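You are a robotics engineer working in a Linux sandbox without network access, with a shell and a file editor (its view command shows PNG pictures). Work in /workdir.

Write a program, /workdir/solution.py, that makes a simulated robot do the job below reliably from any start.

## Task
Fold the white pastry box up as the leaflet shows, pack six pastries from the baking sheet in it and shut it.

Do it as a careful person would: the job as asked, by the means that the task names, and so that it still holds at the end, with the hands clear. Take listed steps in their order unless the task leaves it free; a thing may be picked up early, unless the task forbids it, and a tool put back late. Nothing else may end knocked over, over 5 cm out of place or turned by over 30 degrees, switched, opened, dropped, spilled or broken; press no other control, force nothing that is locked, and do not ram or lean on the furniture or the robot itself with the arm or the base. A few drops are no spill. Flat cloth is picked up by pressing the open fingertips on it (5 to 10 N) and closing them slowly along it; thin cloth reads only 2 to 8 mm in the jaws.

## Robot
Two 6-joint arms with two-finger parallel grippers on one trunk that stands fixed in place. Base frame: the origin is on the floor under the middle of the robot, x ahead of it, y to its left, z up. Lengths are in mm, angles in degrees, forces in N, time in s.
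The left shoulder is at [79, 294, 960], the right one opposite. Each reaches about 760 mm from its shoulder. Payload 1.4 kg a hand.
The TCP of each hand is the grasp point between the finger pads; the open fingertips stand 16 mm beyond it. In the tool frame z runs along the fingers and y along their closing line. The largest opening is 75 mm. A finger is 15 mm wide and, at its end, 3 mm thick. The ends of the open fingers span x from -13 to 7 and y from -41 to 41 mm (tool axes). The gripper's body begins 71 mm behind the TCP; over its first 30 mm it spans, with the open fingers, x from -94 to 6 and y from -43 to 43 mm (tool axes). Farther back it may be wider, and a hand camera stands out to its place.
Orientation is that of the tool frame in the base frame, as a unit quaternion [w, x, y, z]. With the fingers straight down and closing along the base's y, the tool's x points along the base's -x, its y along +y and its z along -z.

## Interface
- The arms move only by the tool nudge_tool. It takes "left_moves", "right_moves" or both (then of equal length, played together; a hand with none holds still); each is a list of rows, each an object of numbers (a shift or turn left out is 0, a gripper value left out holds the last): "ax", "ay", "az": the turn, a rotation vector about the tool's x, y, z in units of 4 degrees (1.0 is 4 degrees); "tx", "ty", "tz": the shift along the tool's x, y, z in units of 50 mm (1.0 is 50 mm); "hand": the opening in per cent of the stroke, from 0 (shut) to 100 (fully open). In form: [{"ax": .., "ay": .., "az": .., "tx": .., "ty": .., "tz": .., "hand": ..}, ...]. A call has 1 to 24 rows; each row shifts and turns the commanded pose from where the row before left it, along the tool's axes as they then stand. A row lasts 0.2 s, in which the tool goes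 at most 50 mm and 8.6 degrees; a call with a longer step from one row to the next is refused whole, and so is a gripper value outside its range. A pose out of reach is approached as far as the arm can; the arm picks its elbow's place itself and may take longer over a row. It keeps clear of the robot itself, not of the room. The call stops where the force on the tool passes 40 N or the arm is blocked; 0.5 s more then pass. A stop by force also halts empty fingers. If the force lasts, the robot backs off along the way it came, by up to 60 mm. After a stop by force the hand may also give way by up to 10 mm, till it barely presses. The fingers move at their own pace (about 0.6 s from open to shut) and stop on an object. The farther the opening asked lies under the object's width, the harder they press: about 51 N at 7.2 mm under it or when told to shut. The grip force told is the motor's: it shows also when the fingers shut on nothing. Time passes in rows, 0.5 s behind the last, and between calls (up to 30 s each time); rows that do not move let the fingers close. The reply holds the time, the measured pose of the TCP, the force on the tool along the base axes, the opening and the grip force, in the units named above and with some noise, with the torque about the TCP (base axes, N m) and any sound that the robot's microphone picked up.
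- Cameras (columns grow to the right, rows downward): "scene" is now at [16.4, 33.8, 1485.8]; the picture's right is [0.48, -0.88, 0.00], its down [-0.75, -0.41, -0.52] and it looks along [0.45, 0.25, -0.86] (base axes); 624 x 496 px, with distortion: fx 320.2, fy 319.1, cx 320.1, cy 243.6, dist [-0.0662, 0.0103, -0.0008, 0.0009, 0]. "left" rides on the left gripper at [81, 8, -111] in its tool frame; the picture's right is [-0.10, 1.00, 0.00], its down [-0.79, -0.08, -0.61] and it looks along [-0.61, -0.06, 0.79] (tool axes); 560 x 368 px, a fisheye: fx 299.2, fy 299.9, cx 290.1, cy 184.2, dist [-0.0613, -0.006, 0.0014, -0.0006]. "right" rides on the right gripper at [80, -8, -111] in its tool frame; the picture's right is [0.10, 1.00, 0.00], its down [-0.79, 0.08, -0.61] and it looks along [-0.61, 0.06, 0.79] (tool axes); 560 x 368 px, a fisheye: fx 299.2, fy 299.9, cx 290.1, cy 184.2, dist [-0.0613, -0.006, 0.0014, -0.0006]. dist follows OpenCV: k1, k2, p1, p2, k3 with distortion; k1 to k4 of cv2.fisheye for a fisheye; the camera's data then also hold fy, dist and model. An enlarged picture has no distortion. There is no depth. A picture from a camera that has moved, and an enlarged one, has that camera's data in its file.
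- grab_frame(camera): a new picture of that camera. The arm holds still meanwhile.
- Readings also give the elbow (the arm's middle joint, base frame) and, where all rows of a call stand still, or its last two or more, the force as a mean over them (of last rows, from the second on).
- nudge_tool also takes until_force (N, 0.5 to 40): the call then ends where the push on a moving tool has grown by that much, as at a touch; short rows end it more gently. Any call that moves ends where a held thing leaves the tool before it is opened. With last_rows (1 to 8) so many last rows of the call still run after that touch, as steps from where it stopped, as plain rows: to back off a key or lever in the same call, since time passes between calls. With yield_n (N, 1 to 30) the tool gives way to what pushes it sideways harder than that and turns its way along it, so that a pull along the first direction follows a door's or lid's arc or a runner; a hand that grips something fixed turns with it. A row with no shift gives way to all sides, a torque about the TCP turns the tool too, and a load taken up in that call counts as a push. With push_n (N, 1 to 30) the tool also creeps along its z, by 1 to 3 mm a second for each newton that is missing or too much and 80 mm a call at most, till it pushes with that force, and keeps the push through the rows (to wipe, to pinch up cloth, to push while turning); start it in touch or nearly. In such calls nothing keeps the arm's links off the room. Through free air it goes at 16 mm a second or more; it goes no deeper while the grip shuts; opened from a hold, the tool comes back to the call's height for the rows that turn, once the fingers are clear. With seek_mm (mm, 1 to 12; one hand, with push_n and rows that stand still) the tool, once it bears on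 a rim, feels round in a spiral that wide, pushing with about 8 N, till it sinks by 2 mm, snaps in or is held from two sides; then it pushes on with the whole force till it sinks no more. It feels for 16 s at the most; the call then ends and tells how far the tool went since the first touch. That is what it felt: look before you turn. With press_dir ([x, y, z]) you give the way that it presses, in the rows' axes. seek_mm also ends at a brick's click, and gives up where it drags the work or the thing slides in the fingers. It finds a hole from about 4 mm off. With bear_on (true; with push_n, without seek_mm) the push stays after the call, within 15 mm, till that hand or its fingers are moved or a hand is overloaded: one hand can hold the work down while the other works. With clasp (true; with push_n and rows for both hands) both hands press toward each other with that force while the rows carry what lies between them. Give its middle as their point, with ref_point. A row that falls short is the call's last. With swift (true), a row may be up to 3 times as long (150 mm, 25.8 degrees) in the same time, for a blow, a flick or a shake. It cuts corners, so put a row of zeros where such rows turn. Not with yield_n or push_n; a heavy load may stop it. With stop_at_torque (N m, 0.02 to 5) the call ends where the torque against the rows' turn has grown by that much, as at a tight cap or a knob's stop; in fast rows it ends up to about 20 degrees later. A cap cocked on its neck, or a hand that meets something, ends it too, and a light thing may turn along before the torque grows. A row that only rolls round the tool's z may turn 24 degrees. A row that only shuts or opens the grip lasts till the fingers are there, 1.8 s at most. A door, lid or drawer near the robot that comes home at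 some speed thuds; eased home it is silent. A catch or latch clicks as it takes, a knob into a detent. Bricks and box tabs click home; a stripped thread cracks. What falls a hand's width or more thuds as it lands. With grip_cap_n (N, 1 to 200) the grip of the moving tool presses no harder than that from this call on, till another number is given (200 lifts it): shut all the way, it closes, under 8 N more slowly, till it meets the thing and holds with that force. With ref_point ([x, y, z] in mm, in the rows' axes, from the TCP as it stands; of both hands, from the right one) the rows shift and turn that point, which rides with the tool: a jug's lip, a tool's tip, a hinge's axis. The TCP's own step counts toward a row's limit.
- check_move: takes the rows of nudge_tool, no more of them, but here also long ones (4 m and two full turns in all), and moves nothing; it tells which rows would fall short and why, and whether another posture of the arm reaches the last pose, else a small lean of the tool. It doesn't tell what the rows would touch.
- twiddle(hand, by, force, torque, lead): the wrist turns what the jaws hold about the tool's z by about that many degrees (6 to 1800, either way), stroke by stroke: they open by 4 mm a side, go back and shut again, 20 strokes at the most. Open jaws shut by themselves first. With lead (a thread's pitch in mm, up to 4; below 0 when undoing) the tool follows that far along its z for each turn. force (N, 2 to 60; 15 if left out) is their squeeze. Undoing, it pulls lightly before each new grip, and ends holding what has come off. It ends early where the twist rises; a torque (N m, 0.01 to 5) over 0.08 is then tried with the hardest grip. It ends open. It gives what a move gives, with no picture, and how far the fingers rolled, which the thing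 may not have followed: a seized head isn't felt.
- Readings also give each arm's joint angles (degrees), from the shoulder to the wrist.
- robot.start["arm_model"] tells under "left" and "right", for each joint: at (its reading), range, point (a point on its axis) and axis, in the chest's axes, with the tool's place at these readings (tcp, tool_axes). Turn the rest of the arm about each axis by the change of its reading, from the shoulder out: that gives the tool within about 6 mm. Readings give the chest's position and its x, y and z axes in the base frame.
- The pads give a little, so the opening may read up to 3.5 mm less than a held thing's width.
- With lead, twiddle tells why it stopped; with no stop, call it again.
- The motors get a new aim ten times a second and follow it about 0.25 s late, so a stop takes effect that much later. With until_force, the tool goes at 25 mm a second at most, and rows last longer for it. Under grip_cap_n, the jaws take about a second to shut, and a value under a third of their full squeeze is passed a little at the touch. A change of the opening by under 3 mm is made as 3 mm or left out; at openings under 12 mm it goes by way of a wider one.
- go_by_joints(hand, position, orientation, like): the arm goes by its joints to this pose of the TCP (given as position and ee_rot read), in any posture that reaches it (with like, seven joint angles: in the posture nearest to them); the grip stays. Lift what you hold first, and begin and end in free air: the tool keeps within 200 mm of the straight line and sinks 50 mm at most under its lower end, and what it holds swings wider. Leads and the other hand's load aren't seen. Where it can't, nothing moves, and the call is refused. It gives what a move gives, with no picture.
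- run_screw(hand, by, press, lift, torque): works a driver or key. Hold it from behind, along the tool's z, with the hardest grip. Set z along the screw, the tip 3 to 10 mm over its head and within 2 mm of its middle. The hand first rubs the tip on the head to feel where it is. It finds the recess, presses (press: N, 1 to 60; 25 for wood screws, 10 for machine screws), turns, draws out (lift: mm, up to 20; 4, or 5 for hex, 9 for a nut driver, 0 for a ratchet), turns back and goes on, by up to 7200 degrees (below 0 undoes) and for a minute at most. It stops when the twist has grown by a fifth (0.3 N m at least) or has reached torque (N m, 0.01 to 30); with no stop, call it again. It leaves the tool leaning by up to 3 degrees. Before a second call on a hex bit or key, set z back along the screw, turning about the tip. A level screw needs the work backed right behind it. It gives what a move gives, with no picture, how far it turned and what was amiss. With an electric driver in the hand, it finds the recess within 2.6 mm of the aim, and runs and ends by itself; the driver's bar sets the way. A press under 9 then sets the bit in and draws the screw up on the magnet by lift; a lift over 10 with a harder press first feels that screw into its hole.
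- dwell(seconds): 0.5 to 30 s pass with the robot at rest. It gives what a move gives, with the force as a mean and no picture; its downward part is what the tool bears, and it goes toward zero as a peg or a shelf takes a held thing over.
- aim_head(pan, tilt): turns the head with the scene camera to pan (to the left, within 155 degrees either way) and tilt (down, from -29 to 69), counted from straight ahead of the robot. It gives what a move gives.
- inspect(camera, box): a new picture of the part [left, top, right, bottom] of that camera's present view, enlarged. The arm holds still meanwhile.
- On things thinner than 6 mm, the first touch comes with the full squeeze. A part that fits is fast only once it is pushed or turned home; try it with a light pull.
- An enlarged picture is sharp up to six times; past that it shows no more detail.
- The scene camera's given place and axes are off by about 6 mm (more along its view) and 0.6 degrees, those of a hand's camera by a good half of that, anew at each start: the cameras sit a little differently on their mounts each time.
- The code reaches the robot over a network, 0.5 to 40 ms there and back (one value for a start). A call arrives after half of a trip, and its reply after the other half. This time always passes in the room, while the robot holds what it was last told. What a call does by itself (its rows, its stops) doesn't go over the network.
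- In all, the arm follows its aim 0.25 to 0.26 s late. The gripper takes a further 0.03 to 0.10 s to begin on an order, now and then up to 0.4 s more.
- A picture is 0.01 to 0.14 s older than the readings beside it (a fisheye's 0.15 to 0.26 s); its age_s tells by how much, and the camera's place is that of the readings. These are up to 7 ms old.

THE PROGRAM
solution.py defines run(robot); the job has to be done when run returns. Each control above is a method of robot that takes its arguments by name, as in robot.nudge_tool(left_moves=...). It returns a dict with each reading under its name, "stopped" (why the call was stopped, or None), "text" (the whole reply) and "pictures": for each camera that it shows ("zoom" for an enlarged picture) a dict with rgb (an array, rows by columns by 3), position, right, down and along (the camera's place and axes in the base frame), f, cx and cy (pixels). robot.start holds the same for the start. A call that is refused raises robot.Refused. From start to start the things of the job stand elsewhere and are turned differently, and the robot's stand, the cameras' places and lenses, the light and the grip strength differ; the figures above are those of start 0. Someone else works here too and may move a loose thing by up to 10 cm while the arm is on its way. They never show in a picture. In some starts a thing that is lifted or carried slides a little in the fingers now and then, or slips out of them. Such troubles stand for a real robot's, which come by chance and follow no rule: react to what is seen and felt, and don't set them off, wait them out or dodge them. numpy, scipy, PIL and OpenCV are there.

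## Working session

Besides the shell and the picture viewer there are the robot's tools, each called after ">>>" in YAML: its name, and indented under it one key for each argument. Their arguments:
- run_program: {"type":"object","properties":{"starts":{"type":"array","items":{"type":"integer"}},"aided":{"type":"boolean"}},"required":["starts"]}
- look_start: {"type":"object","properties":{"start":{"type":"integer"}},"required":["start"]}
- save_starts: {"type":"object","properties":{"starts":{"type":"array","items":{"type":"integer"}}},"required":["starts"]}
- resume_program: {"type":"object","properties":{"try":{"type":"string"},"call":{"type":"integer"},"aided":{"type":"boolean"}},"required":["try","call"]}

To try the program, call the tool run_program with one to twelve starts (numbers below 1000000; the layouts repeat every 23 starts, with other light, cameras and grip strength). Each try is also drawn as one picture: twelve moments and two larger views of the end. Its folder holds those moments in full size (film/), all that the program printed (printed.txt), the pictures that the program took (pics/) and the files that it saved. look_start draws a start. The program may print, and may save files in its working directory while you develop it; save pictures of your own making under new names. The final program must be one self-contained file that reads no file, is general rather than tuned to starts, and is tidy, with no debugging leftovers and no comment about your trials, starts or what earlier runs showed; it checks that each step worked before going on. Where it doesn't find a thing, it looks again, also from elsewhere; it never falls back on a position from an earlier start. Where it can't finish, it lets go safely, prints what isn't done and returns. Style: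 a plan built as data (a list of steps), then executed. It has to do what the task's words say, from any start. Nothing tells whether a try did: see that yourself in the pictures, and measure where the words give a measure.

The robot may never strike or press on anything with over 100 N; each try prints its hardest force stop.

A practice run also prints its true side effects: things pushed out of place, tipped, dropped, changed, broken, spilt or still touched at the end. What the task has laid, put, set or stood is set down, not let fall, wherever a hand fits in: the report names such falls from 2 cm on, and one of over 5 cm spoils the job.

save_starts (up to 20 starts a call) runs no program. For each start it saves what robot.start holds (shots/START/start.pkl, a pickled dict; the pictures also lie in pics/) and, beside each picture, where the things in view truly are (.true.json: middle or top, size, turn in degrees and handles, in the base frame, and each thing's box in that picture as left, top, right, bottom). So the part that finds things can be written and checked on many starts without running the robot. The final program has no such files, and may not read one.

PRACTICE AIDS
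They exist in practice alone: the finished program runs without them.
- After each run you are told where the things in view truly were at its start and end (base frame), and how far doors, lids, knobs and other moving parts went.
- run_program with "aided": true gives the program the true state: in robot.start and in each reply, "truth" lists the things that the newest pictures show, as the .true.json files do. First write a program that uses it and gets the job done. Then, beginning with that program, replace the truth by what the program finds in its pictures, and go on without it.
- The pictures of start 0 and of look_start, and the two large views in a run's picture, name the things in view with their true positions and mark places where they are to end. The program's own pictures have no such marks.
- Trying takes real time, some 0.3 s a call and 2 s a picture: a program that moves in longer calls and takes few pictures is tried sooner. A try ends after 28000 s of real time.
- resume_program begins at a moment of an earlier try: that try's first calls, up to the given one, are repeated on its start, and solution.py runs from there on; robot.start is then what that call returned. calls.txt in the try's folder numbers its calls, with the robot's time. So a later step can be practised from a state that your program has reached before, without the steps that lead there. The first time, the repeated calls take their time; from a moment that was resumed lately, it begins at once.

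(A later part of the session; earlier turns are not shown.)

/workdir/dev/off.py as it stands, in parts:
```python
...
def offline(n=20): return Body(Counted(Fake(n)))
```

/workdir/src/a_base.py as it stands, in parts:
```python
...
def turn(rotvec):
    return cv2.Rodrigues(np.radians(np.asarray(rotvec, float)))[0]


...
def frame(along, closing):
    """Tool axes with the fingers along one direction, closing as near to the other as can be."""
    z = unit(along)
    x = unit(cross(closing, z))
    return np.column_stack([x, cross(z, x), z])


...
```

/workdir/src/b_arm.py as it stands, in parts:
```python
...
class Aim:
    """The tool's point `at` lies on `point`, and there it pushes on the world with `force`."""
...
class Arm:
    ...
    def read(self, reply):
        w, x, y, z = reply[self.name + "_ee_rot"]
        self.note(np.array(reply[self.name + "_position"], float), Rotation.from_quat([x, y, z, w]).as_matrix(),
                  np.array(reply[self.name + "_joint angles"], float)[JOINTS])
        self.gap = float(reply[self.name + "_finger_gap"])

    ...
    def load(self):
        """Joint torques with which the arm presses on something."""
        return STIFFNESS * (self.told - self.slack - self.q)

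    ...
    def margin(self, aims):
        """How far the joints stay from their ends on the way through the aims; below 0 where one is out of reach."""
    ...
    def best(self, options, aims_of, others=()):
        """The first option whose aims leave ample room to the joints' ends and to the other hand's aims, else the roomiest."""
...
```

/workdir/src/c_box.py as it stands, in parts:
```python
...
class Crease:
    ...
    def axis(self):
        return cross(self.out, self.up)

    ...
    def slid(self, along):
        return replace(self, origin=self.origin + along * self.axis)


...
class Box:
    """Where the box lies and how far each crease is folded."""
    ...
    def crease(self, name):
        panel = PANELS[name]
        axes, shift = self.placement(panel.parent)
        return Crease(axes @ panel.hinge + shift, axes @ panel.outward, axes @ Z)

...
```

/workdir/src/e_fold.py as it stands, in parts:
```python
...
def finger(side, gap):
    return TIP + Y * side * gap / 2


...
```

```bash
cd /workdir; cat dev/devlib.py dev/xr.py dev/x2.py dev/mk dev/fake.py dev/off.py
```

```text
# ---- development helpers
import pickle, os, json, time
DRY=os.getcwd()=='/tmp/dry'
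np.set_printoptions(precision=1,suppress=True,linewidth=220)
def r1(x): return round(float(x),1) if isinstance(x,(float,np.floating)) else x
def log(*a):
    with open('log.txt','a') as f: f.write(' '.join(str(r1(x)) for x in a)+'\n')
class Counted:
    def __init__(s,robot,n=0): s._r=robot; s.n=n; s.start=robot.start; s.Refused=robot.Refused; s.truth={}; s.note(robot.start)
    def note(s,r):
        s.fresh={}
        for t in r.get('truth') or []:
            n=t['name']; n=n[17:] if n.startswith('white pastry box ') else n
            s.truth[n]=t; s.fresh[n]=t
    def __getattr__(s,k):
        f=getattr(s._r,k)
        def g(**kw):
            s.n+=1; r=f(**kw)
            if r.get('pictures'): s.note(r)
            return r
        return g
    def __getstate__(s): return {}
    def __setstate__(s,d): pass
def true_box(robot):
    t=robot.truth['white pastry box']
    return Box(t['centre'][0],t['centre'][1],t['yaw'],{k:v['now'] for k,v in robot.truth.items() if 'now' in v})
def checkpoint(name,body,**things):
    r=body.robot; body.robot=None; rep=body.reply; body.reply=None
    d=dict(n=r.n,truth=r.truth,arms=[{k:(vars(v) if isinstance(v,Aim) else v) for k,v in vars(a).items()} for a in body.arms],things=things)
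    pickle.dump(d,open(f'ck_{name}.pkl','wb')); body.robot=r; body.reply=rep; log('CHECKPOINT',name,'call',r.n)
def restore(path,robot):
    d=pickle.load(open(path,'rb')); body=Body.__new__(Body); arms=[]
    for v in d['arms']:
        a=Arm.__new__(Arm); vars(a).update(v); a.aim=Aim(**v['aim']); arms.append(a)
    body.left,body.right=arms; body.arms=tuple(arms); body.robot=Counted(robot,d['n']); body.robot.truth=d['truth']; body.reply=robot.start
    return body,d['things']
def peek(body,point,half=60):
    "zoomed scene picture round a point, for the true state"
    u=body.scene.pixels(point); body.robot.inspect(camera='scene',box=[int(u[0]-half),int(u[1]-half*.8),int(u[0]+half),int(u[1]+half*.8)])
    f=body.robot.fresh; b=f.get('white pastry box')
    return {k:v['now'] for k,v in f.items() if abs(v.get('now',0))>0.4},(b['centre'],b['yaw'],b['tilt']) if b else None
def exact_box(things,folds):
    "pose from the true pivots"
    t=things['white pastry box']; v=vec(t['centre'][0],t['centre'][1],t['yaw'])
    def res(p):
        b=Box(*p,folds); r=[*(p-v)*vec(1,1,1)]
        for k,h in things.items():
            if k in PANELS and 'pivot' in h and PANELS[k].parent in('base',):
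                c=b.crease(k); d=np.array(h['pivot'])-c.origin; r+=[d[0],d[1]]
        return r
    return Box(*least_squares(res,v).x,folds)
class Oracle:
    "the true state in the gauge of the calibration"
    def __init__(s,body,scene,calibrated,true): s.body=body; s.scene=scene; s.cal=calibrated; s.true=true; s.box=calibrated; s.n=0
    def look(s,prior,tag=''):
        if DRY: log('look',tag); return prior
        r=s.body.robot; seen={}
        for v,h in((60,115),(-110,55),(230,55)):
            if v!=60 and not any(k not in seen for k,p in PANELS.items() if k!='base' and (p.outline[:,1].mean()<0)==(v<0)): continue
            if v!=60 and tag.startswith(' '): continue
            u=s.scene.pixels(prior.at(0,v,30)); r.inspect(camera='scene',box=[int(u[0]-h),int(u[1]-h*.8),int(u[0]+h),int(u[1]+h*.8)]); seen.update(r.fresh)
        folds={**prior.folds,**{k:v['now'] for k,v in seen.items() if 'now' in v and k in PANELS}}
        t=exact_box(seen if 'white pastry box' in seen else r.truth,folds); p=s.cal.at(s.true.local(vec(t.x,t.y,TABLE)))
        s.box=Box(p[0],p[1],t.yaw+s.cal.yaw-s.true.yaw,folds)
        if abs(wrap(s.box.yaw-prior.yaw))>120: s.box.yaw=wrap(s.box.yaw+180)
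        short=lambda k:''.join(w[0] for w in k.split())
        log(f'[{r.n} {s.body.reply["time_s"]:.0f}s] {tag}:',vec(s.box.x,s.box.y,s.box.yaw),'tilt',r.truth['white pastry box']['tilt'],' '.join(f'{short(k)}{"" if k in seen else "?"}={v:.0f}' for k,v in folds.items() if abs(v)>1.5))
        return s.box
def resume(path,robot):
    body,th=restore(path,robot)
    eyes=Oracle(body,View.of(th['scene']),Box(*th['box']),Box(*th.get('true',(400,192,-70))))
    return Job(body,eyes,Box(*th.get('now',th['box']),th.get('folds',{})))
def save(name,job):
    e=job.eyes; p=lambda b:(b.x,b.y,b.yaw)
    checkpoint(name,job.body,scene=e.scene.lens,box=p(e.cal),true=p(e.true),now=p(job.box),folds=job.box.folds)
def move(job,goal,n='right side'):
    a=job.box.fold(n); g=job.take(n,43.1,lambda g:[g.aim(goal,89)],folds=(89,)); job.carry(g,[goal]); job.drop(g)
def run(robot):
    job=resume('/workdir/runs/037_start20/ck_ears.pkl',robot); L=job.left
    move(job,Box(420,300,0),'left side'); job.look(' moved')
    job.tip_up('front wall'); job.rise(L); job.look('front'); save('front',job)
#!/bin/bash
cd /workdir; cat src/[a-z]_*.py dev/devlib.py $(for f in "$@"; do echo dev/$f; done) > solution.py; python3 -c "import ast,sys;exec(compile(open('solution.py').read(),'solution.py','exec'))" && echo built
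import pickle,numpy as np,json,sys,os,time
from scipy.spatial.transform import Rotation as Ro
from scipy.spatial import cKDTree
import functools
@functools.lru_cache(200)
def _hp(gap):
    P=[]
    for z in np.arange(16,-72,-7.):
        x0=np.interp(-z,[-16,12,58,71],[-5,-28,-85,-90]); t=np.interp(-z,[-16,12,55],[2.5,6,25])
        P+=[(x,sd*(gap/2+y),z) for x in np.linspace(x0,6,7) for y in(0,t) for sd in(1,-1)]
    P+=[(x,y,z) for x in np.linspace(-94,6,8) for y in np.linspace(-45,45,7) for z in(-71,-90,-110,-135)]
    P+=[(-44+45*np.cos(a),45*np.sin(a),z) for a in np.arange(0,6.28,.4) for z in np.arange(-140,-300,-15.)]
    P+=[(88+x,y,-120+z) for x in(-18,0,18) for y in(-25,0,25) for z in(-18,0,18)]+[(x,0,-160+x/2.2) for x in range(0,80,10)]
    return np.array(P,float)
def hand_points(gap): return _hp(round(gap))
class Fake:
    "ideal kinematic robot, to try the rows offline"
    class Refused(Exception): pass
    def __init__(s,n,poses=None):
        s.start=pickle.load(open(f'/workdir/shots/{n}/start.pkl','rb')); s.calls=0; s.rows=0
        s.start['truth']=json.load(open(f'/workdir/shots/{n}/pics/000_scene.true.json'))['things']
        s.r=dict(s.start,stopped=None,text=''); s.P={};s.M={}
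        for h in('left','right'):
            w,x,y,z=s.r[h+'_ee_rot']; R=Ro.from_quat([x,y,z,w]).as_matrix(); p=np.array(s.r[h+'_position'],float); s.P[h]=[p,R]; c=s.start['pictures'][h]
            s.M[h]={k:R.T@(c[k]-(p if k=='position' else 0)) for k in('position','right','down','along')}
    def nudge_tool(s,**kw):
        s.calls+=1; n=0; track={}
        for h in('left','right'):
            p,R=s.P[h]; rows=kw.get(h+'_moves',[]); track[h]=[(p,R)]; n=max(n,len(rows)); assert len(rows)<=24
            for r in rows:
                t=np.array([r.get(k,0) for k in('tx','ty','tz')])*50.; a=np.array([r.get(k,0) for k in('ax','ay','az')])*4.
                assert np.linalg.norm(t)<=50 and np.linalg.norm(a)<=8.6,(t,a)
                p=p+R@t; R=R@Ro.from_rotvec(np.radians(a)).as_matrix()
                if 'hand' in r: s.r[h+'_finger_gap']=max(2.5,r['hand']*.75)
                track[h].append((p,R))
            s.P[h]=[p,R]; x,y,z,w=Ro.from_matrix(R).as_quat(); s.r[h+'_position']=p; s.r[h+'_ee_rot']=[w,x,y,z]
        worst=[1e9]*3
        for i in range(1,n+1):
            pts={}
            for h in track:
                p,R=track[h][min(i,len(track[h])-1)]; pts[h]=hand_points(s.r[h+'_finger_gap'])@R.T+p; P=pts[h]; B=P[hand_points(0)[:,2]<-30]
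                worst[1]=min(worst[1],B[:,2].min()-740); worst[2]=min(worst[2],np.maximum(P[:,0]-150,P[:,2]-895).min())
            worst[0]=min(worst[0],cKDTree(pts['left']).query(pts['right'])[0].min())
        if worst[0]<25 or worst[1]<8 or worst[2]<15:
            with open('log.txt','a') as f: f.write(f'  !! call {s.calls}: hands {worst[0]:.0f} table {worst[1]:.0f} plate {worst[2]:.0f}\n')
        s.rows+=n; s.r['time_s']+=.5+.2*n
        return dict(s.r,pictures={})
    def dwell(s,**k): return dict(s.r,pictures={})
    def aim_head(s,**k): return dict(s.r,pictures={})
    def grab_frame(s,camera):
        c=dict(s.start['pictures'][camera])
        if camera!='scene':
            p,R=s.P[camera]
            for k,v in s.M[camera].items(): c[k]=R@v+(p if k=='position' else 0)
        return dict(pictures={camera:c},truth=s.start['truth'],text='',stopped=None)
    def inspect(s,camera,box): return dict(pictures={'zoom':s.grab_frame(camera)['pictures'][camera]},truth=s.start['truth'],text='',stopped=None)
if __name__=='__main__':
    os.makedirs('/tmp/dry',exist_ok=True); os.chdir('/tmp/dry'); open('log.txt','w')
    exec(open('/workdir/solution.py').read())
    def _read(self,reply):
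        w,x,y,z=reply[self.name+'_ee_rot']; self.note(np.array(reply[self.name+'_position'],float),Rotation.from_quat([x,y,z,w]).as_matrix(),self.told if hasattr(self,'told') else np.array(reply[self.name+'_joint angles'],float)[JOINTS]); self.gap=float(reply[self.name+'_finger_gap'])
    Arm.read=_read
    _rf=Arm.row_for
    Arm.row_for=lambda self,q,torque,gap:_rf(self,q,torque*0,gap)
    f=Fake(int(sys.argv[1])); _restore=restore
    def restore(path,robot):
        b,th=_restore(path,robot)
        for a in b.arms: f.P[a.name]=list(a.chain(a.told)[:2])
        b.take(f.nudge_tool()); return b,th
    t=time.time(); run(f); print('dry ok',f.calls,'calls',f.rows,'rows',round(f.r['time_s']),'s; cpu',round(time.time()-t,1))
"offline: the program's parts with an ideal robot"
import sys,os,glob
sys.path.insert(0,'/workdir/dev')
from fake import Fake
os.makedirs('/tmp/dry',exist_ok=True); os.chdir('/tmp/dry')
for f in sorted(glob.glob('/workdir/src/[a-z]_*.py'))+['/workdir/dev/devlib.py']: exec(compile(open(f).read(),f,'exec'))
def offline(n=20): return Body(Counted(Fake(n)))
```

```bash
cd /workdir; cat src/d_see.py dev/xc.py; cat dev/mont.py; ls runs/038_start20 runs/038_start20/pics | head -50; cat runs/038_start20/log.txt | cut -c1-200
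```

```text
# ---------------------------------------------------------------- cameras

@dataclass
class View:
    """A picture with its camera's place and axes (columns: right, down, along)."""
    lens: dict
    place: np.ndarray
    axes: np.ndarray
    hidden: np.ndarray = None       # pixels where the robot itself may show

    @classmethod
    def of(cls, picture):
        axes = np.column_stack([picture["right"], picture["down"], picture["along"]])
        return cls(picture, np.array(picture["position"], float), Rotation.from_matrix(axes).as_matrix())

    @property
    def rgb(self):
        return self.lens["rgb"]

    def moved(self, change):
        return replace(self, place=self.place + change[:3], axes=turn(change[3:]) @ self.axes)

    def pixels(self, points):
        lens, local = self.lens, (np.asarray(points, float) - self.place) @ self.axes
        depth = np.maximum(local[..., 2], 1.0)
        x, y = local[..., 0] / depth, local[..., 1] / depth
        if lens.get("model") == "fisheye":
            radius = np.maximum(np.hypot(local[..., 0], local[..., 1]), 1e-9)
            angle = np.minimum(np.arctan2(radius, local[..., 2]), 1.6)
            scale = angle * (1 + sum(k * angle ** (2 * i + 2) for i, k in enumerate(lens["dist"]))) / radius
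            x, y = local[..., 0] * scale, local[..., 1] * scale
        elif lens.get("model") == "radial":
            k1, k2, p1, p2, k3 = lens["dist"]
            square = x * x + y * y
            gain = 1 + k1 * square + k2 * square ** 2 + k3 * square ** 3
            x, y = (x * gain + 2 * p1 * x * y + p2 * (square + 2 * x * x),
                    y * gain + 2 * p2 * x * y + p1 * (square + 2 * y * y))
        return np.stack([lens["f"] * x + lens["cx"], lens.get("fy", lens["f"]) * y + lens["cy"]], -1)


def sample(image, pixels, outside=None):
    columns, rows = np.ascontiguousarray(np.moveaxis(pixels, -1, 0), np.float32)
    if outside is None:
        return cv2.remap(image, columns, rows, cv2.INTER_LINEAR, borderMode=cv2.BORDER_REPLICATE)
    return cv2.remap(image, columns, rows, cv2.INTER_NEAREST, borderValue=outside)


def hand_parts(gap):
    """Corners of convex pieces that enclose the gripper, in the tool frame."""
    finger = [(6, 0, 16), (-5, 0, 16), (6, 2.5, 16), (-5, 2.5, 16), (6, 0, -12), (6, 6, -12), (-28, 6, -12), (-28, 0, -12)]
    root = finger[4:] + [(6, 25, -55), (6, 0, -65), (-65, 25, -52), (-90, 25, -65), (-90, 0, -65), (6, 25, -65)]
    parts = [(np.array(part, float) + vec(0, gap / 2, 0)) * vec(1, side, 1) for side in (1, -1) for part in (finger, root)]
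    return parts + [np.array([(x, y, z) for x in (-94, 8) for y in (-45, 45) for z in (-64, -100)], float)]


def filled(corners):
    first, second = np.triu_indices(len(corners), 1)
    return np.vstack([corners] + [corners[first] * t + corners[second] * (1 - t) for t in (0.25, 0.5, 0.75)])


def paint(view, parts, grow):
    mask = np.zeros(view.rgb.shape[:2], np.uint8)
    for corners in parts:
        pixels = np.clip(view.pixels(filled(corners)), -4000, 4000)
        cv2.fillConvexPoly(mask, cv2.convexHull(pixels.round().astype(np.int32)), 1)
    return cv2.dilate(mask, np.ones((2 * grow + 1, 2 * grow + 1), np.uint8))


def picture_normals(view, points, normals, tangents):
    """Pixels of edge points, and the edges' normals there."""
    pixels = view.pixels(points)
    along = view.pixels(points + tangents) - pixels
    across = unit(np.stack([-along[:, 1], along[:, 0]], -1) + 1e-9)
    return pixels, across * np.sign(((view.pixels(points + normals) - pixels) * across).sum(1))[:, None]


def find_steps(image, hidden, pixels, across, reach):
    """How far along its normal each point's step from bright to dark lies, and whether there is one."""
    offsets = np.arange(-reach - 1, reach + 1.01, 0.5)
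    line = pixels[:, None] + offsets[None, :, None] * across[:, None]
    beside = np.stack([-across[:, 1], across[:, 0]], -1)[:, None]
    profile = sum(sample(image, line + k * beside) for k in (-1.5, 0, 1.5)) / 3
    blocked = sample(hidden, line, 1)[:, 2:-2] > 0
    drop = profile[:, :-4] - profile[:, 4:]
    clear = (drop / (profile[:, :-4] + profile[:, 4:] + 20) > 0.06) & ~blocked
    offsets, index = offsets[2:-2], np.arange(len(pixels))
    best = np.clip(np.argmax(drop * clear * np.exp(-0.5 * (offsets / reach) ** 2), 1), 1, len(offsets) - 2)
    before, peak, after = drop[index, best - 1], drop[index, best], drop[index, best + 1]
    fraction = np.clip((before - after) / (2 * np.minimum(before - 2 * peak + after, -1e-6)), -1, 1)
    return offsets[best] + 0.5 * fraction, clear[index, best] & ~blocked[:, len(offsets) // 2]


def fit_outline(view, place, spread, reaches):
    """Fit the flat blank's outline. place(values) gives the view and the box that the values stand for.

    Returns the values, their information matrix, and the numbers of matched and of found edge points.
    """
    image = cv2.GaussianBlur(view.rgb[..., 2].astype(np.float32), (0, 0), 0.6)
    values, prior = np.zeros(len(spread)), np.asarray(spread, float) ** -2

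    def project(trial):
        seen, box = place(trial)
        return seen.pixels(box.at(FLAT_POINTS))

    for reach in reaches:
        seen, box = place(values)
        normals = FLAT_NORMALS @ box.axes.T
        pixels, across = picture_normals(seen, box.at(FLAT_POINTS), normals, cross(Z, normals))
        offsets, found = find_steps(image, view.hidden, pixels, across, reach)
        slopes = np.stack([((project(values + 0.01 * e) - pixels) * across).sum(1) / 0.01 for e in np.eye(len(values))], 1)
        slopes, offsets, change = slopes[found], offsets[found], np.zeros(len(values))
        for scale in reach / vec(2, 4, 6, 8):
            weights = (1 + ((offsets - slopes @ change) / max(scale, 0.4)) ** 2) ** -1.5 / max(scale, 0.7) ** 2 / 3
            information = slopes.T @ (slopes * weights[:, None]) + np.diag(prior)
            change = np.linalg.solve(information, slopes.T @ (weights * offsets) - values * prior)
        values = values + change
    return values, information, int((np.abs(offsets - slopes @ change) < 1).sum()), int(found.sum())


def fit_view(view, box, spread, reaches=(28, 20, 14, 9, 5, 3, 2, 2)):
    """Where the camera must be for the flat blank to show as it does."""
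    change, *rest = fit_outline(view, lambda values: (view.moved(values), box), spread, reaches)
    return (view.moved(change), *rest)


@dataclass
class HandShot:
    """A hand camera's picture with what is needed to place it once the arm's errors are known."""
    arm: Arm
    angles: np.ndarray
    read: View

    def view(self, offset, mount):
        tcp, axes = self.arm.chain(self.angles + offset)[:2]
        place, frame = self.arm.camera
        return replace(self.read, place=tcp + axes @ (place + mount[:3]), axes=axes @ turn(mount[3:]) @ frame)


def hand_shot(body, arm):
    view = View.of(body.robot.grab_frame(camera=arm.name)["pictures"][arm.name])
    axes = view.axes @ arm.camera[1].T
    tcp = view.place - axes @ arm.camera[0]
    view.hidden = paint(view, [part @ axes.T + tcp for part in hand_parts(arm.gap)], 9)
    arm.note(tcp, axes, arm.q)
    return HandShot(arm, arm.true_angles() - arm.offset, view)


def fit_arms(arms, sightings, box, known):
    """Joint offsets and camera mounts from views of the blank that were fitted with the blank at `box`."""
    spread = np.r_[np.tile([1, 0.8, 0.8, 2, 1.5, 2, 3, 3, 3, 0.3, 0.3, 0.3], 2), 15, 15, 2]

    def split(values):
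        errors = {arm: (values[12 * i:12 * i + 6], values[12 * i + 6:12 * i + 12]) for i, arm in enumerate(arms)}
        return errors, Box(*(vec(box.x, box.y, box.yaw) + values[24:]))

    def misfit(values):
        errors, true_box = split(values)
        parts = [values / spread]
        for shot, fitted, root in sightings:
            view = shot.view(*errors[shot.arm])
            shift = box.at(true_box.local(view.place)) - fitted.place
            parts.append(root @ np.r_[shift, turn_of(box.axes @ true_box.axes.T @ view.axes @ fitted.axes.T)])
        return np.concatenate(parts)

    result = least_squares(misfit, known, x_scale=spread, loss="soft_l1", f_scale=2.0, max_nfev=12)
    errors, true_box = split(result.x)
    return result.x, errors, true_box, np.sqrt(np.mean(np.r_[0, result.fun[len(spread):]] ** 2))

def calibration_aims(arm,box,count=8):
    rng=np.random.default_rng(1); found=[]
    for _ in range(1500):
        seen=box.at(rng.uniform(-60,60),rng.uniform(-110,110),0); away=seen-arm.points[0]
        axes=downward(np.degrees(np.arctan2(away[1],away[0]))+rng.uniform(-75,75),rng.uniform(-20,30),rng.uniform(-50,50))
        along=axes@arm.camera[1][:,2]; camera=seen-along*rng.uniform(220,330)
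        aim=Aim(camera+axes@(TIP-arm.camera[0]),axes,STROKE)
        hand=np.vstack(hand_parts(STROKE)+[arm.camera[0],vec(-44,0,-180)])@axes.T+aim.tcp()
        if hand[:,2].min()<TABLE+55 or hand[:,0].min()<210 or hand[:,0].max()>600 or along[2]>-.55: continue
        q=arm.angles_for(aim,None,12)
        if q is not None: found.append((aim,q[0]))
        if len(found)>=80: break
    Q=np.array([q for _,q in found]); pick=[int(np.argmin(np.linalg.norm(Q-Q.mean(0),axis=1)))]
    while len(pick)<count: pick.append(int(np.argmax(np.min([np.linalg.norm(Q-Q[i],axis=1) for i in pick],axis=0))))
    order=[pick.pop(0)]
    while pick: order.append(pick.pop(int(np.argmin([np.abs(Q[i]-Q[order[-1]]).max() for i in pick]))))
    return [found[i][0] for i in order]
def calibrate(body,box):
    sightings=[]; known=np.zeros(27); true=box
    for arm in body.arms:
        aims=calibration_aims(arm,box)
        body.travel({arm:aims[0].shifted(Z*70)})
        for aim in aims:
            body.travel({arm:aim},rest=1); shot=hand_shot(body,arm)
            v=shot.view(arm.offset,arm.mount); v=replace(v,place=box.at(true.local(v.place)),axes=box.axes@true.axes.T@v.axes)
            fitted,info,good,n=fit_view(v,box,[10,10,10,3,3,3])
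            if good>=100 and good>=.8*n:
                root=np.linalg.cholesky(np.linalg.inv(np.linalg.inv(info)+np.diag([.6]*3+[.15]*3)**2)).T
                sightings.append((shot,fitted,root))
            log(arm.name,good,n,fitted.place-v.place,turn_of(fitted.axes@v.axes.T),'miss',arm.miss())
        body.travel({arm:aims[0].shifted(Z*70)}); body.travel({arm:park_aim(arm)})
    known,errors,true,rms=fit_arms(body.arms,sightings,box,known)
    for arm in body.arms:
        arm.offset,arm.mount=errors[arm]; arm.aim=Aim(*arm.pose(),arm.gap); log(arm.name,arm.offset,arm.mount)
    log('box',true,'rms',rms,'n',len(sightings))
    return true
import sys,glob
from PIL import Image,ImageDraw
def mont(files,cols=3,out='/tmp/m.png',scale=1.0):
    ims=[Image.open(f).convert('RGB') for f in files]
    w=int(max(i.width for i in ims)*scale);h=int(max(i.height for i in ims)*scale)
    W=Image.new('RGB',(w*cols,h*((len(ims)+cols-1)//cols)))
    for k,(i,f) in enumerate(zip(ims,files)):
        i=i.resize((int(i.width*scale),int(i.height*scale)),Image.LANCZOS); ImageDraw.Draw(i).text((3,3),f.split('/')[-1],fill=(255,255,0))
        W.paste(i,(w*(k%cols),h*(k//cols)))
    W.save(out)
if __name__=='__main__':
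    run=sorted(glob.glob('/workdir/runs/*'))[-1] if sys.argv[1]=='-' else glob.glob('/workdir/runs/%s*'%sys.argv[1])[0]
    cols=int(sys.argv[2]); scale=float(sys.argv[3]); files=[]
    for pat in sys.argv[4:]:
        files+=[f for f in sorted(glob.glob(run+'/pics/'+pat+'.png')) if '/000_' not in f or pat.startswith('000')] or sorted(glob.glob(run+'/'+pat+'.png'))
    mont(files,cols,scale=scale); print(run,len(files))
runs/038_start20:
calls.txt
ck_front.pkl
film
film.png
log.txt
pics
printed.txt
solution.py

runs/038_start20/pics:
232_zoom.json
232_zoom.png
241_zoom.json
241_zoom.png
248_zoom.json
248_zoom.png
250_zoom.json
250_zoom.png
252_zoom.json
252_zoom.png
255_zoom.json
255_zoom.png
259_zoom.json
259_zoom.png
260_zoom.json
260_zoom.png
  take (Grasp(name='left side', length=43.1, side=1, along=0, slant=0, depth=14.0), 89)
  pinch 2.5 [-0.7 -1.4 -1.2] [0.  0.2 0.7]
[201 368s]  moved: [421.2 301.4   0.1] tilt 0 rfe=84 rs?=82 lfe=84 ls=82 lbe=89 rbe?=89
  tip ('left side', 34, 56)
  pinch 2.1 [-0.8 -2.  -0.4] [0.2 0.7 0.2]
   [-1.1 -0.6 -2.2] [-0.3  0.3 -4.8] [-0.6  0.3  0.4]
[208 377s]  tipped: [421.  291.1   0.2] tilt 30 fw=30 rfe=84 rs?=82 lfe=84 ls=89 lbe=89 rbe?=89
   [-1.6 -0.3 -1.8] [ 0.   0.1 -6.1] [-0.3  0.2  0.1]
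[210 379s]  tipped: [420.2 262.1   0.7] tilt 61 fw=61 rfe=83 rs?=82 lfe=87 ls=88 lbe=89 rbe?=89
   [-1.   0.4  0.3] [ 0.1 -0.  -7. ] [ 0.1  0.5 -0.1]
[212 380s]  tipped: [420.5 222.5   1. ] tilt 92 fw=91 rfe=91 rs?=82 lfe=92 ls=88 lbe=89 rbe?=89
[214 391s]  held: [420.5 222.5   1. ] tilt 92 fw=91 rfe=91 rs?=82 lfe=92 ls=88 lbe=89 rbe?=89
[219 397s] front: [422.4 300.5  -0.1] tilt 0 fw=51 rfe=83 rs?=82 lfe=84 ls=82 lbe=89 rbe?=89
CHECKPOINT front call 219
```

```bash
cd /workdir; cat dev/vis0.py; cat dev/v9.py; python3 - <<'E'
import json
t=json.load(open('/workdir/shots/20/pics/000_scene.true.json'))
for x in t['things']: print(json.dumps(x)[:400])
E
```

```text
from lib0 import *
T=2.8
def mirror(P): return [(-u,v) for u,v in P[::-1]]
def sym(P): return P+mirror(P)
# name: parent, hinge point, direction away from the parent, outline
PANELS={'base':(None,None,None,sym([(101.5,-76.7),(101.5,76.7)]))}
def both(name,parent,hp,d,poly):
    PANELS['right '+name]=(parent.replace('*','right'),hp,d,poly)
    PANELS['left '+name]=(parent.replace('*','left'),(-hp[0],hp[1]),(-d[0],d[1]),mirror(poly))
both('side','base',(101.5,0),(1,0),[(101.5,-73.3),(144.6,-73.3),(144.6,73.3),(101.5,73.3)])
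both('front ear','* side',(124,-73.3),(0,-1),[(105.3,-73.3),(105.3,-128.5),(133.5,-128.5),(143,-109),(143,-73.3)])
both('back ear','* side',(124,73.3),(0,1),[(105.3,73.3),(143,73.3),(143,104),(133,123.6),(105.3,123.6)])
PANELS['front wall']=('base',(0,-76.7),(0,-1),sym([(103,-119.7),(103,-76.7)]))
PANELS['wall top']=('front wall',(0,-119.7),(0,-1),sym([(99.2,-126.6),(99.2,-119.7)]))
PANELS['inner wall']=('wall top',(0,-126.6),(0,-1),sym([(38,-166.8),(40,-169.7),(71,-169.7),(73,-166.8),(96.3,-166.8),(99,-126.6)]))
PANELS['back wall']=('base',(0,76.7),(0,1),sym([(101.7,76.7),(101.7,119.9)]))
PANELS['lid']=('back wall',(0,119.9),(0,1),sym([(97.4,119.9),(97.4,263)]))
both('lid wing','lid',(97.3,191),(1,0),[(97.3,126.3),(104,129),(112,135.5),(120,144),(126.5,153.5),(132.5,164.5),(132.5,243),(97.3,256)])
PANELS['lid flap']=('lid',(0,263),(0,1),sym([(93,263),(81,298)]))
def flat_edges(step=5):
    polys=[np.array(p[3],float) for p in PANELS.values()]
    P=[];N=[]
    def seg(a,b,test=True):
        a=np.array(a,float);b=np.array(b,float);L=np.linalg.norm(b-a); n=np.array([b[1]-a[1],a[0]-b[0]])/L
        if L<6: return
        k=max(1,int(L/step))
        for t in (np.arange(k)+.5)/k:
            x=a+(b-a)*(1.5+t*(L-3))/L
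            if test and any(cv2.pointPolygonTest(q.astype(np.float32),tuple(x+n*1.0),False)>0 for q in polys): continue
            P.append([*x,T]);N.append([*n,0])
    for q in polys:
        for i in range(len(q)): seg(q[i],q[(i+1)%len(q)])
    for u in(-56.4,56.4):
        q=[(u-18.5,-72.3),(u-18.5,-67.4),(u+18.5,-67.4),(u+18.5,-72.3)]
        for i in range(4): seg(q[i],q[(i+1)%4],False)
    return np.array(P),np.array(N)
EP,EN=flat_edges()
def hand_hulls(gap):
    g=gap/2; H=[]
    for s in(1,-1):
        H.append([(x,s*(g+y),z) for x,y,z in[(6,0,16),(-5,0,16),(6,2.5,16),(-5,2.5,16),(6,6,-12),(-28,6,-12),(-28,0,-12)]])
        H.append([(x,s*(g+y),z) for x,y,z in[(6,0,-12),(6,6,-12),(-28,6,-12),(-28,0,-12),(6,25,-55),(6,0,-65),(-65,25,-52),(-90,25,-65),(-90,0,-65),(6,25,-65)]])
    H.append([(x,y,z) for x in(-94,8) for y in(-45,45) for z in(-64,-100)])
    return [np.array(h,float) for h in H]
def dense(h):
    i,j=np.triu_indices(len(h),1)
    return np.vstack([h]+[h[i]*t+h[j]*(1-t) for t in(.25,.5,.75)])
def own_mask(c,p,R,gap,grow=9):
    m=np.zeros(c['rgb'].shape[:2],np.uint8)
    for h in hand_hulls(gap):
        cv2.fillConvexPoly(m,cv2.convexHull(np.round(project(c,dense(h)@R.T+p)).astype(np.int32)),1)
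    return cv2.dilate(m,np.ones((2*grow+1,)*2,np.uint8))
def moved(c,d,pivot=None):
    Q=cv2.Rodrigues(np.radians(d[3:6]))[0]; pv=c['position'] if pivot is None else pivot
    return dict(c,position=pv+Q@(c['position']-pv)+d[:3],right=Q@c['right'],down=Q@c['down'],along=Q@c['along'])
def find_edges(I,mask,uv,n,rng):
    s=np.arange(-rng-1,rng+1.01,.5); X=(uv[:,None]+s[None,:,None]*n[:,None]).astype(np.float32)
    tang=np.stack([-n[:,1],n[:,0]],-1).astype(np.float32)[:,None]
    prof=sum(cv2.remap(I,*(X+k*tang).transpose(2,0,1).copy(),cv2.INTER_LINEAR,borderMode=cv2.BORDER_REPLICATE) for k in(-1.5,0,1.5))/3
    bad=cv2.remap(mask,X[...,0].copy(),X[...,1].copy(),cv2.INTER_NEAREST,borderValue=1)[:,2:-2]>0
    g=(prof[:,:-4]-prof[:,4:])/(prof[:,:-4]+prof[:,4:]+20); ga=prof[:,:-4]-prof[:,4:]; g[bad]=0; s=s[2:-2]
    k=np.argmax(ga*(g>.06)*np.exp(-.5*(s/rng)**2),1); i=np.arange(len(k)); k=np.clip(k,1,len(s)-2)
    a,b,c=ga[i,k-1],ga[i,k],ga[i,k+1]; fr=np.clip((a-c)/(2*np.minimum(a-2*b+c,-1e-6)),-1,1)
    return s[k]+.5*fr,(g[i,k]>.06)&~bad[:,len(s)//2]
def fit_cam(c,mask,o,yaw,sig,d=None,rngs=(28,20,14,9,5,3,2,2)):
    B=rotv([0,0,yaw]); P=EP@B.T+o; N=EN@B.T
    I=cv2.GaussianBlur(c['rgb'][...,2].astype(np.float32),(0,0),.6); d=np.zeros(6) if d is None else d; sig=np.array(sig,float)
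    for rng in rngs:
        cc=moved(c,d); uv=project(cc,P); t=project(cc,P+np.cross([0,0,1],N))-uv
        n=np.stack([-t[:,1],t[:,0]],-1); n/=np.linalg.norm(n,axis=1)[:,None]; n*=np.sign(((project(cc,P+N)-uv)*n).sum(1))[:,None]
        r,ok=find_edges(I,mask,uv,n,rng)
        J=np.stack([((project(moved(c,d+e*.01),P)-uv)*n).sum(1)/.01 for e in np.eye(6)],1)[ok]; r=r[ok]
        x=np.zeros(6); w=np.ones(len(r))
        for sc in (rng/2,rng/4,rng/6,rng/8):
            w=1/(1+((r-J@x)/max(sc,.4))**2)**1.5/max(sc,.7)**2/3
            H=J.T@(J*w[:,None])+np.diag(sig**-2); x=np.linalg.solve(H,J.T@(w*r)-d/sig**2)
        d=d+x; res=r-J@x
    return d,H,int((np.abs(res)<1).sum()),int(ok.sum())
def draw(c,P,col=(255,0,0),im=None):
    im=c['rgb'].copy() if im is None else im
    for x in project(c,P):
        if np.all(np.abs(x)<5000): cv2.circle(im,(int(x[0]*16),int(x[1]*16)),12,col,-1,cv2.LINE_AA,4)
    return im
from vis0 import *
ims=[]
for s in range(23):
    c=loadpic(f'../shots/{s}/pics/000_scene')
    ys=np.arange(1100,-500,-5.); xs=np.arange(1100,50,-5.)
    Y,X=np.meshgrid(ys,xs); P=np.stack([X.ravel(),Y.ravel(),0*X.ravel()+740],-1)
    uv=project(c,P).astype(np.float32).reshape(*X.shape,2)
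    im=cv2.remap(c['rgb'],uv[...,0],uv[...,1],cv2.INTER_LINEAR)
    im=np.clip(im*(150/np.percentile(im,80)),0,255).astype(np.uint8)
    px=lambda p:np.round(np.stack([(1100-p[...,1])/5,(1100-p[...,0])/5],-1)).astype(np.int32)
    for t in json.load(open(f'../shots/{s}/pics/000_scene.true.json'))['things']:
        if t['name']=='white pastry box':
            B=rotv([0,0,t['yaw']])
            for p in px(EP@B.T+t['centre']): cv2.circle(im,tuple(p),0,(255,0,0))
        if t['name']=='baking sheet':
            B=rotv([0,0,t['yaw']]); cv2.polylines(im,[px(np.array([[130,90,0],[-130,90,0],[-130,-90,0],[130,-90,0]])@B.T+t['centre'])],True,(0,255,255))
    for x in(200,400,600,800):
        for y in(-400,-200,0,200,400,600,800): cv2.circle(im,tuple(px(np.array([x,y]))),1,(0,255,0) if y else (255,255,0),-1)
    cv2.putText(im,str(s),(3,14),0,.5,(255,255,0)); ims.append(im)
ims+= [0*ims[0]]*2
W=np.vstack([np.hstack(ims[i:i+5]) for i in range(0,25,5)]); cv2.imwrite('/tmp/m.png',W[...,::-1]); print(W.shape)
{"name": "white pastry box", "centre": [400.0, 192.0, 741.0], "size": [203.0, 153.0, 3.0], "yaw": -70.0, "tilt": 0, "foot_top_z": [740.0, 743.0], "box": [256, 283, 336, 336]}
{"name": "pastry", "centre": [473.0, -276.0, 753.0], "size": [43.0, 42.0, 19.0], "yaw": -50.0, "tilt": 0, "foot_top_z": [744.0, 763.0], "box": [466, 312, 483, 328]}
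{"name": "white pastry box inside", "top": [402.0, 192.0, 743.0], "size": [176.0, 116.0], "yaw": -70.0}
{"name": "pastry", "centre": [435.0, -173.0, 753.0], "size": [43.0, 42.0, 19.0], "yaw": -81.0, "tilt": 0, "foot_top_z": [744.0, 763.0], "box": [426, 316, 443, 332]}
{"name": "pastry", "centre": [539.0, -135.0, 753.0], "size": [43.0, 42.0, 19.0], "yaw": -74.0, "tilt": 0, "foot_top_z": [744.0, 763.0], "box": [415, 280, 430, 295]}
{"name": "pastry", "centre": [468.0, -102.0, 753.0], "size": [43.0, 42.0, 19.0], "yaw": 19.0, "tilt": 0, "foot_top_z": [744.0, 763.0], "box": [399, 300, 415, 314]}
{"name": "pastry", "centre": [402.0, -243.0, 753.0], "size": [43.0, 42.0, 19.0], "yaw": 92.0, "tilt": 0, "foot_top_z": [744.0, 763.0], "box": [454, 335, 470, 352]}
{"name": "pastry", "centre": [506.0, -205.0, 753.0], "size": [43.0, 42.0, 19.0], "yaw": 41.0, "tilt": 0, "foot_top_z": [744.0, 763.0], "box": [439, 296, 454, 311]}
{"name": "white pastry box inner wall", "centre": [261.0, 142.0, 741.0], "handles": [[249.0, 138.0, 741.0]], "moves": "turns", "axis": [-0.34, 0.94, 0.0], "pivot": [281.0, 149.0, 741.0], "now": -0.0, "shut_open": [90.0, 0.0], "box": [256, 348, 338, 373]}
{"name": "white pastry box wall top", "centre": [284.0, 150.0, 741.0], "moves": "turns", "axis": [-0.34, 0.94, 0.0], "pivot": [287.0, 152.0, 741.0], "now": -0.0, "shut_open": [90.0, 0.0], "box": [256, 346, 337, 356]}
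{"name": "white pastry box front wall", "centre": [307.0, 159.0, 741.0], "moves": "turns", "axis": [-0.34, 0.94, 0.0], "pivot": [328.0, 166.0, 741.0], "now": -0.0, "shut_open": [90.0, 0.0], "box": [254, 330, 338, 354]}
{"name": "white pastry box right front ear", "centre": [347.0, 42.0, 741.0], "handles": [[326.0, 39.0, 741.0]], "moves": "turns", "axis": [-0.34, 0.94, 0.0], "pivot": [373.0, 51.0, 741.0], "now": 0.0, "shut_open": [90.0, 0.0], "box": [337, 327, 353, 350]}
{"name": "white pastry box right side", "centre": [441.0, 76.0, 741.0], "moves": "turns", "axis": [-0.94, -0.34, 0.0], "pivot": [434.0, 96.0, 741.0], "now": 0.0, "shut_open": [90.0, 0.0], "box": [332, 287, 353, 329]}
{"name": "white pastry box left front ear", "centre": [264.0, 274.0, 741.0], "handles": [[248.0, 259.0, 741.0]], "moves": "turns", "axis": [-0.34, 0.94, 0.0], "pivot": [290.0, 284.0, 741.0], "now": -0.0, "shut_open": [90.0, 0.0], "box": [239, 335, 256, 358]}
{"name": "white pastry box left side", "centre": [359.0, 308.0, 741.0], "moves": "turns", "axis": [0.94, 0.34, 0.0], "pivot": [366.0, 287.0, 741.0], "now": 0.0, "shut_open": [90.0, 0.0], "box": [239, 286, 259, 337]}
{"name": "white pastry box back wall", "centre": [493.0, 225.0, 741.0], "moves": "turns", "axis": [0.34, -0.94, 0.0], "pivot": [472.0, 217.0, 741.0], "now": -0.0, "shut_open": [90.0, 0.0], "box": [259, 271, 285, 285]}
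```

View /workdir/runs/038_start20/film.png

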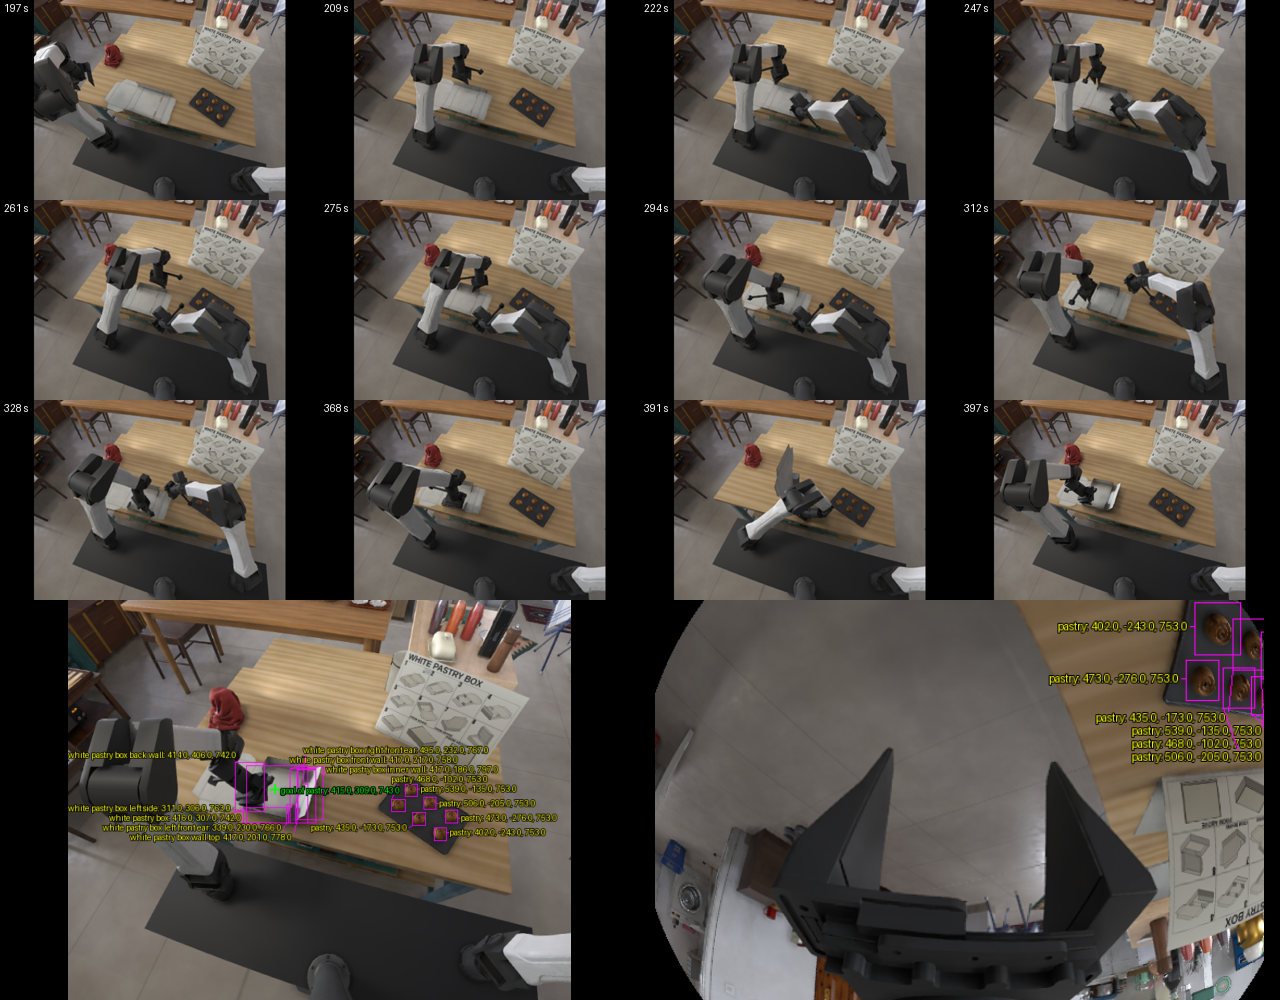

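```bash
cd /workdir; tail -5 runs/038_start20/calls.txt | cut -c1-200; ls runs/038_start20/film; python3 - <<'E'
import json
t=json.load(open('/workdir/runs/038_start20/pics/260_zoom.json'))
print(t.keys())
E
cd dev; python3 mont.py 038 2 1 '259_zoom' '260_zoom'
```

```text
215 394.9 s nudge_tool
216 396.6 s nudge_tool
217 397.4 s nudge_tool
218 397.4 s inspect
219 397.5 s inspect
00_197s.png
01_209s.png
02_222s.png
03_247s.png
04_261s.png
05_275s.png
06_294s.png
07_312s.png
08_328s.png
09_368s.png
10_391s.png
11_397s.png
dict_keys(['position', 'right', 'down', 'along', 'f', 'cx', 'cy', 'age_s'])
/workdir/runs/038_start20 2
```

```bash
cd /workdir; cat > dev/f4.py <<'E'
exec(open('/workdir/dev/off.py').read()); b=offline()
def path(box,u,side,lean,tilts):
    c=box.crease('front wall'); c=c.slid(u*np.sign(c.axis@box.axes[:,0]))
    aims=[]
    for (inw,z,gap,F),tilt in zip([(-60,55,40,(0,0)),(0,75,40,(4,0)),(37,47,60,(0,-10)),(25,25,35,(0,-8)),(9,20,11,(0,-5))],tilts):
        axes=turn(-c.axis*tilt)@turn(c.out*lean*np.sign(c.axis@box.axes[:,0]))@frame(-Z,-side*c.out)
        aims.append(Aim(c.origin-c.out*inw+Z*z,axes,gap,finger(side,gap),-c.out*F[0]+Z*F[1]))
    return aims
for arm in b.arms:
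  print(arm.name)
  for yaw in (-90,-60,-30,0,30,50):
    row=[]
    for x,y in((380,220),(380,260),(420,220),(420,260),(420,300),(460,220),(460,260)):
        box=Box(x,y,yaw); best=(-1,)
        for u in(-70,0,70):
          for side in(1,-1):
            for lean in(-40,-25,0,25,40):
                m=arm.margin(path(box,u,side,lean,(15,20,25,15,0)))
                if m>best[0]: best=(round(m),u,side,lean)
        row.append(best)
    print(yaw,row)
E
python3 dev/f4.py
```

```text
left
-90 [(-1,), (-1,), (41, 0, 1, 25), (40, -70, -1, -40), (39, -70, -1, -25), (41, -70, -1, -40), (39, 0, 1, 25)]
-60 [(49, 70, 1, 0), (52, 70, 1, 0), (49, 0, 1, 0), (47, 70, 1, 0), (49, 70, 1, 0), (48, 0, 1, 0), (49, 0, 1, 0)]
-30 [(52, 70, 1, -25), (46, 70, 1, -25), (61, 70, 1, -25), (55, 70, 1, -25), (49, 70, 1, -25), (64, 70, 1, -25), (64, 70, 1, -25)]
0 [(47, 70, 1, -25), (53, 70, 1, -25), (49, 70, 1, -40), (51, 70, 1, -40), (56, 70, 1, -25), (50, 70, 1, -40), (53, 70, 1, -40)]
30 [(40, 70, 1, -40), (43, 70, 1, -40), (35, 70, 1, -40), (43, 70, 1, -40), (44, 70, 1, -40), (29, 0, 1, -40), (40, 0, 1, -40)]
50 [(17, 0, -1, -40), (27, 70, 1, -40), (-1,), (18, 0, -1, -40), (26, 70, 1, -40), (-1,), (-1,)]
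right
-90 [(-1,), (-1,), (62, 70, -1, 40), (62, 70, -1, 40), (54, 70, -1, 40), (63, 70, -1, 40), (56, 70, -1, 40)]
-60 [(50, 0, -1, 40), (45, 70, -1, 40), (40, 0, -1, 40), (31, 70, -1, 40), (-1,), (23, 70, 1, 40), (-1,)]
-30 [(-1,), (-1,), (-1,), (-1,), (-1,), (-1,), (-1,)]
0 [(53, 0, 1, -40), (42, 0, 1, -40), (52, 0, 1, -40), (43, -70, 1, -40), (-1,), (54, -70, 1, -40), (39, -70, 1, -40)]
30 [(61, 0, 1, -40), (66, -70, 1, -40), (69, -70, 1, -40), (63, -70, 1, -40), (55, -70, 1, -40), (65, -70, 1, -40), (58, -70, 1, -40)]
50 [(63, -70, 1, -40), (64, -70, 1, -40), (61, -70, 1, -40), (58, -70, 1, -40), (51, -70, 1, -40), (57, -70, 1, -40), (48, -70, 1, -40)]
```

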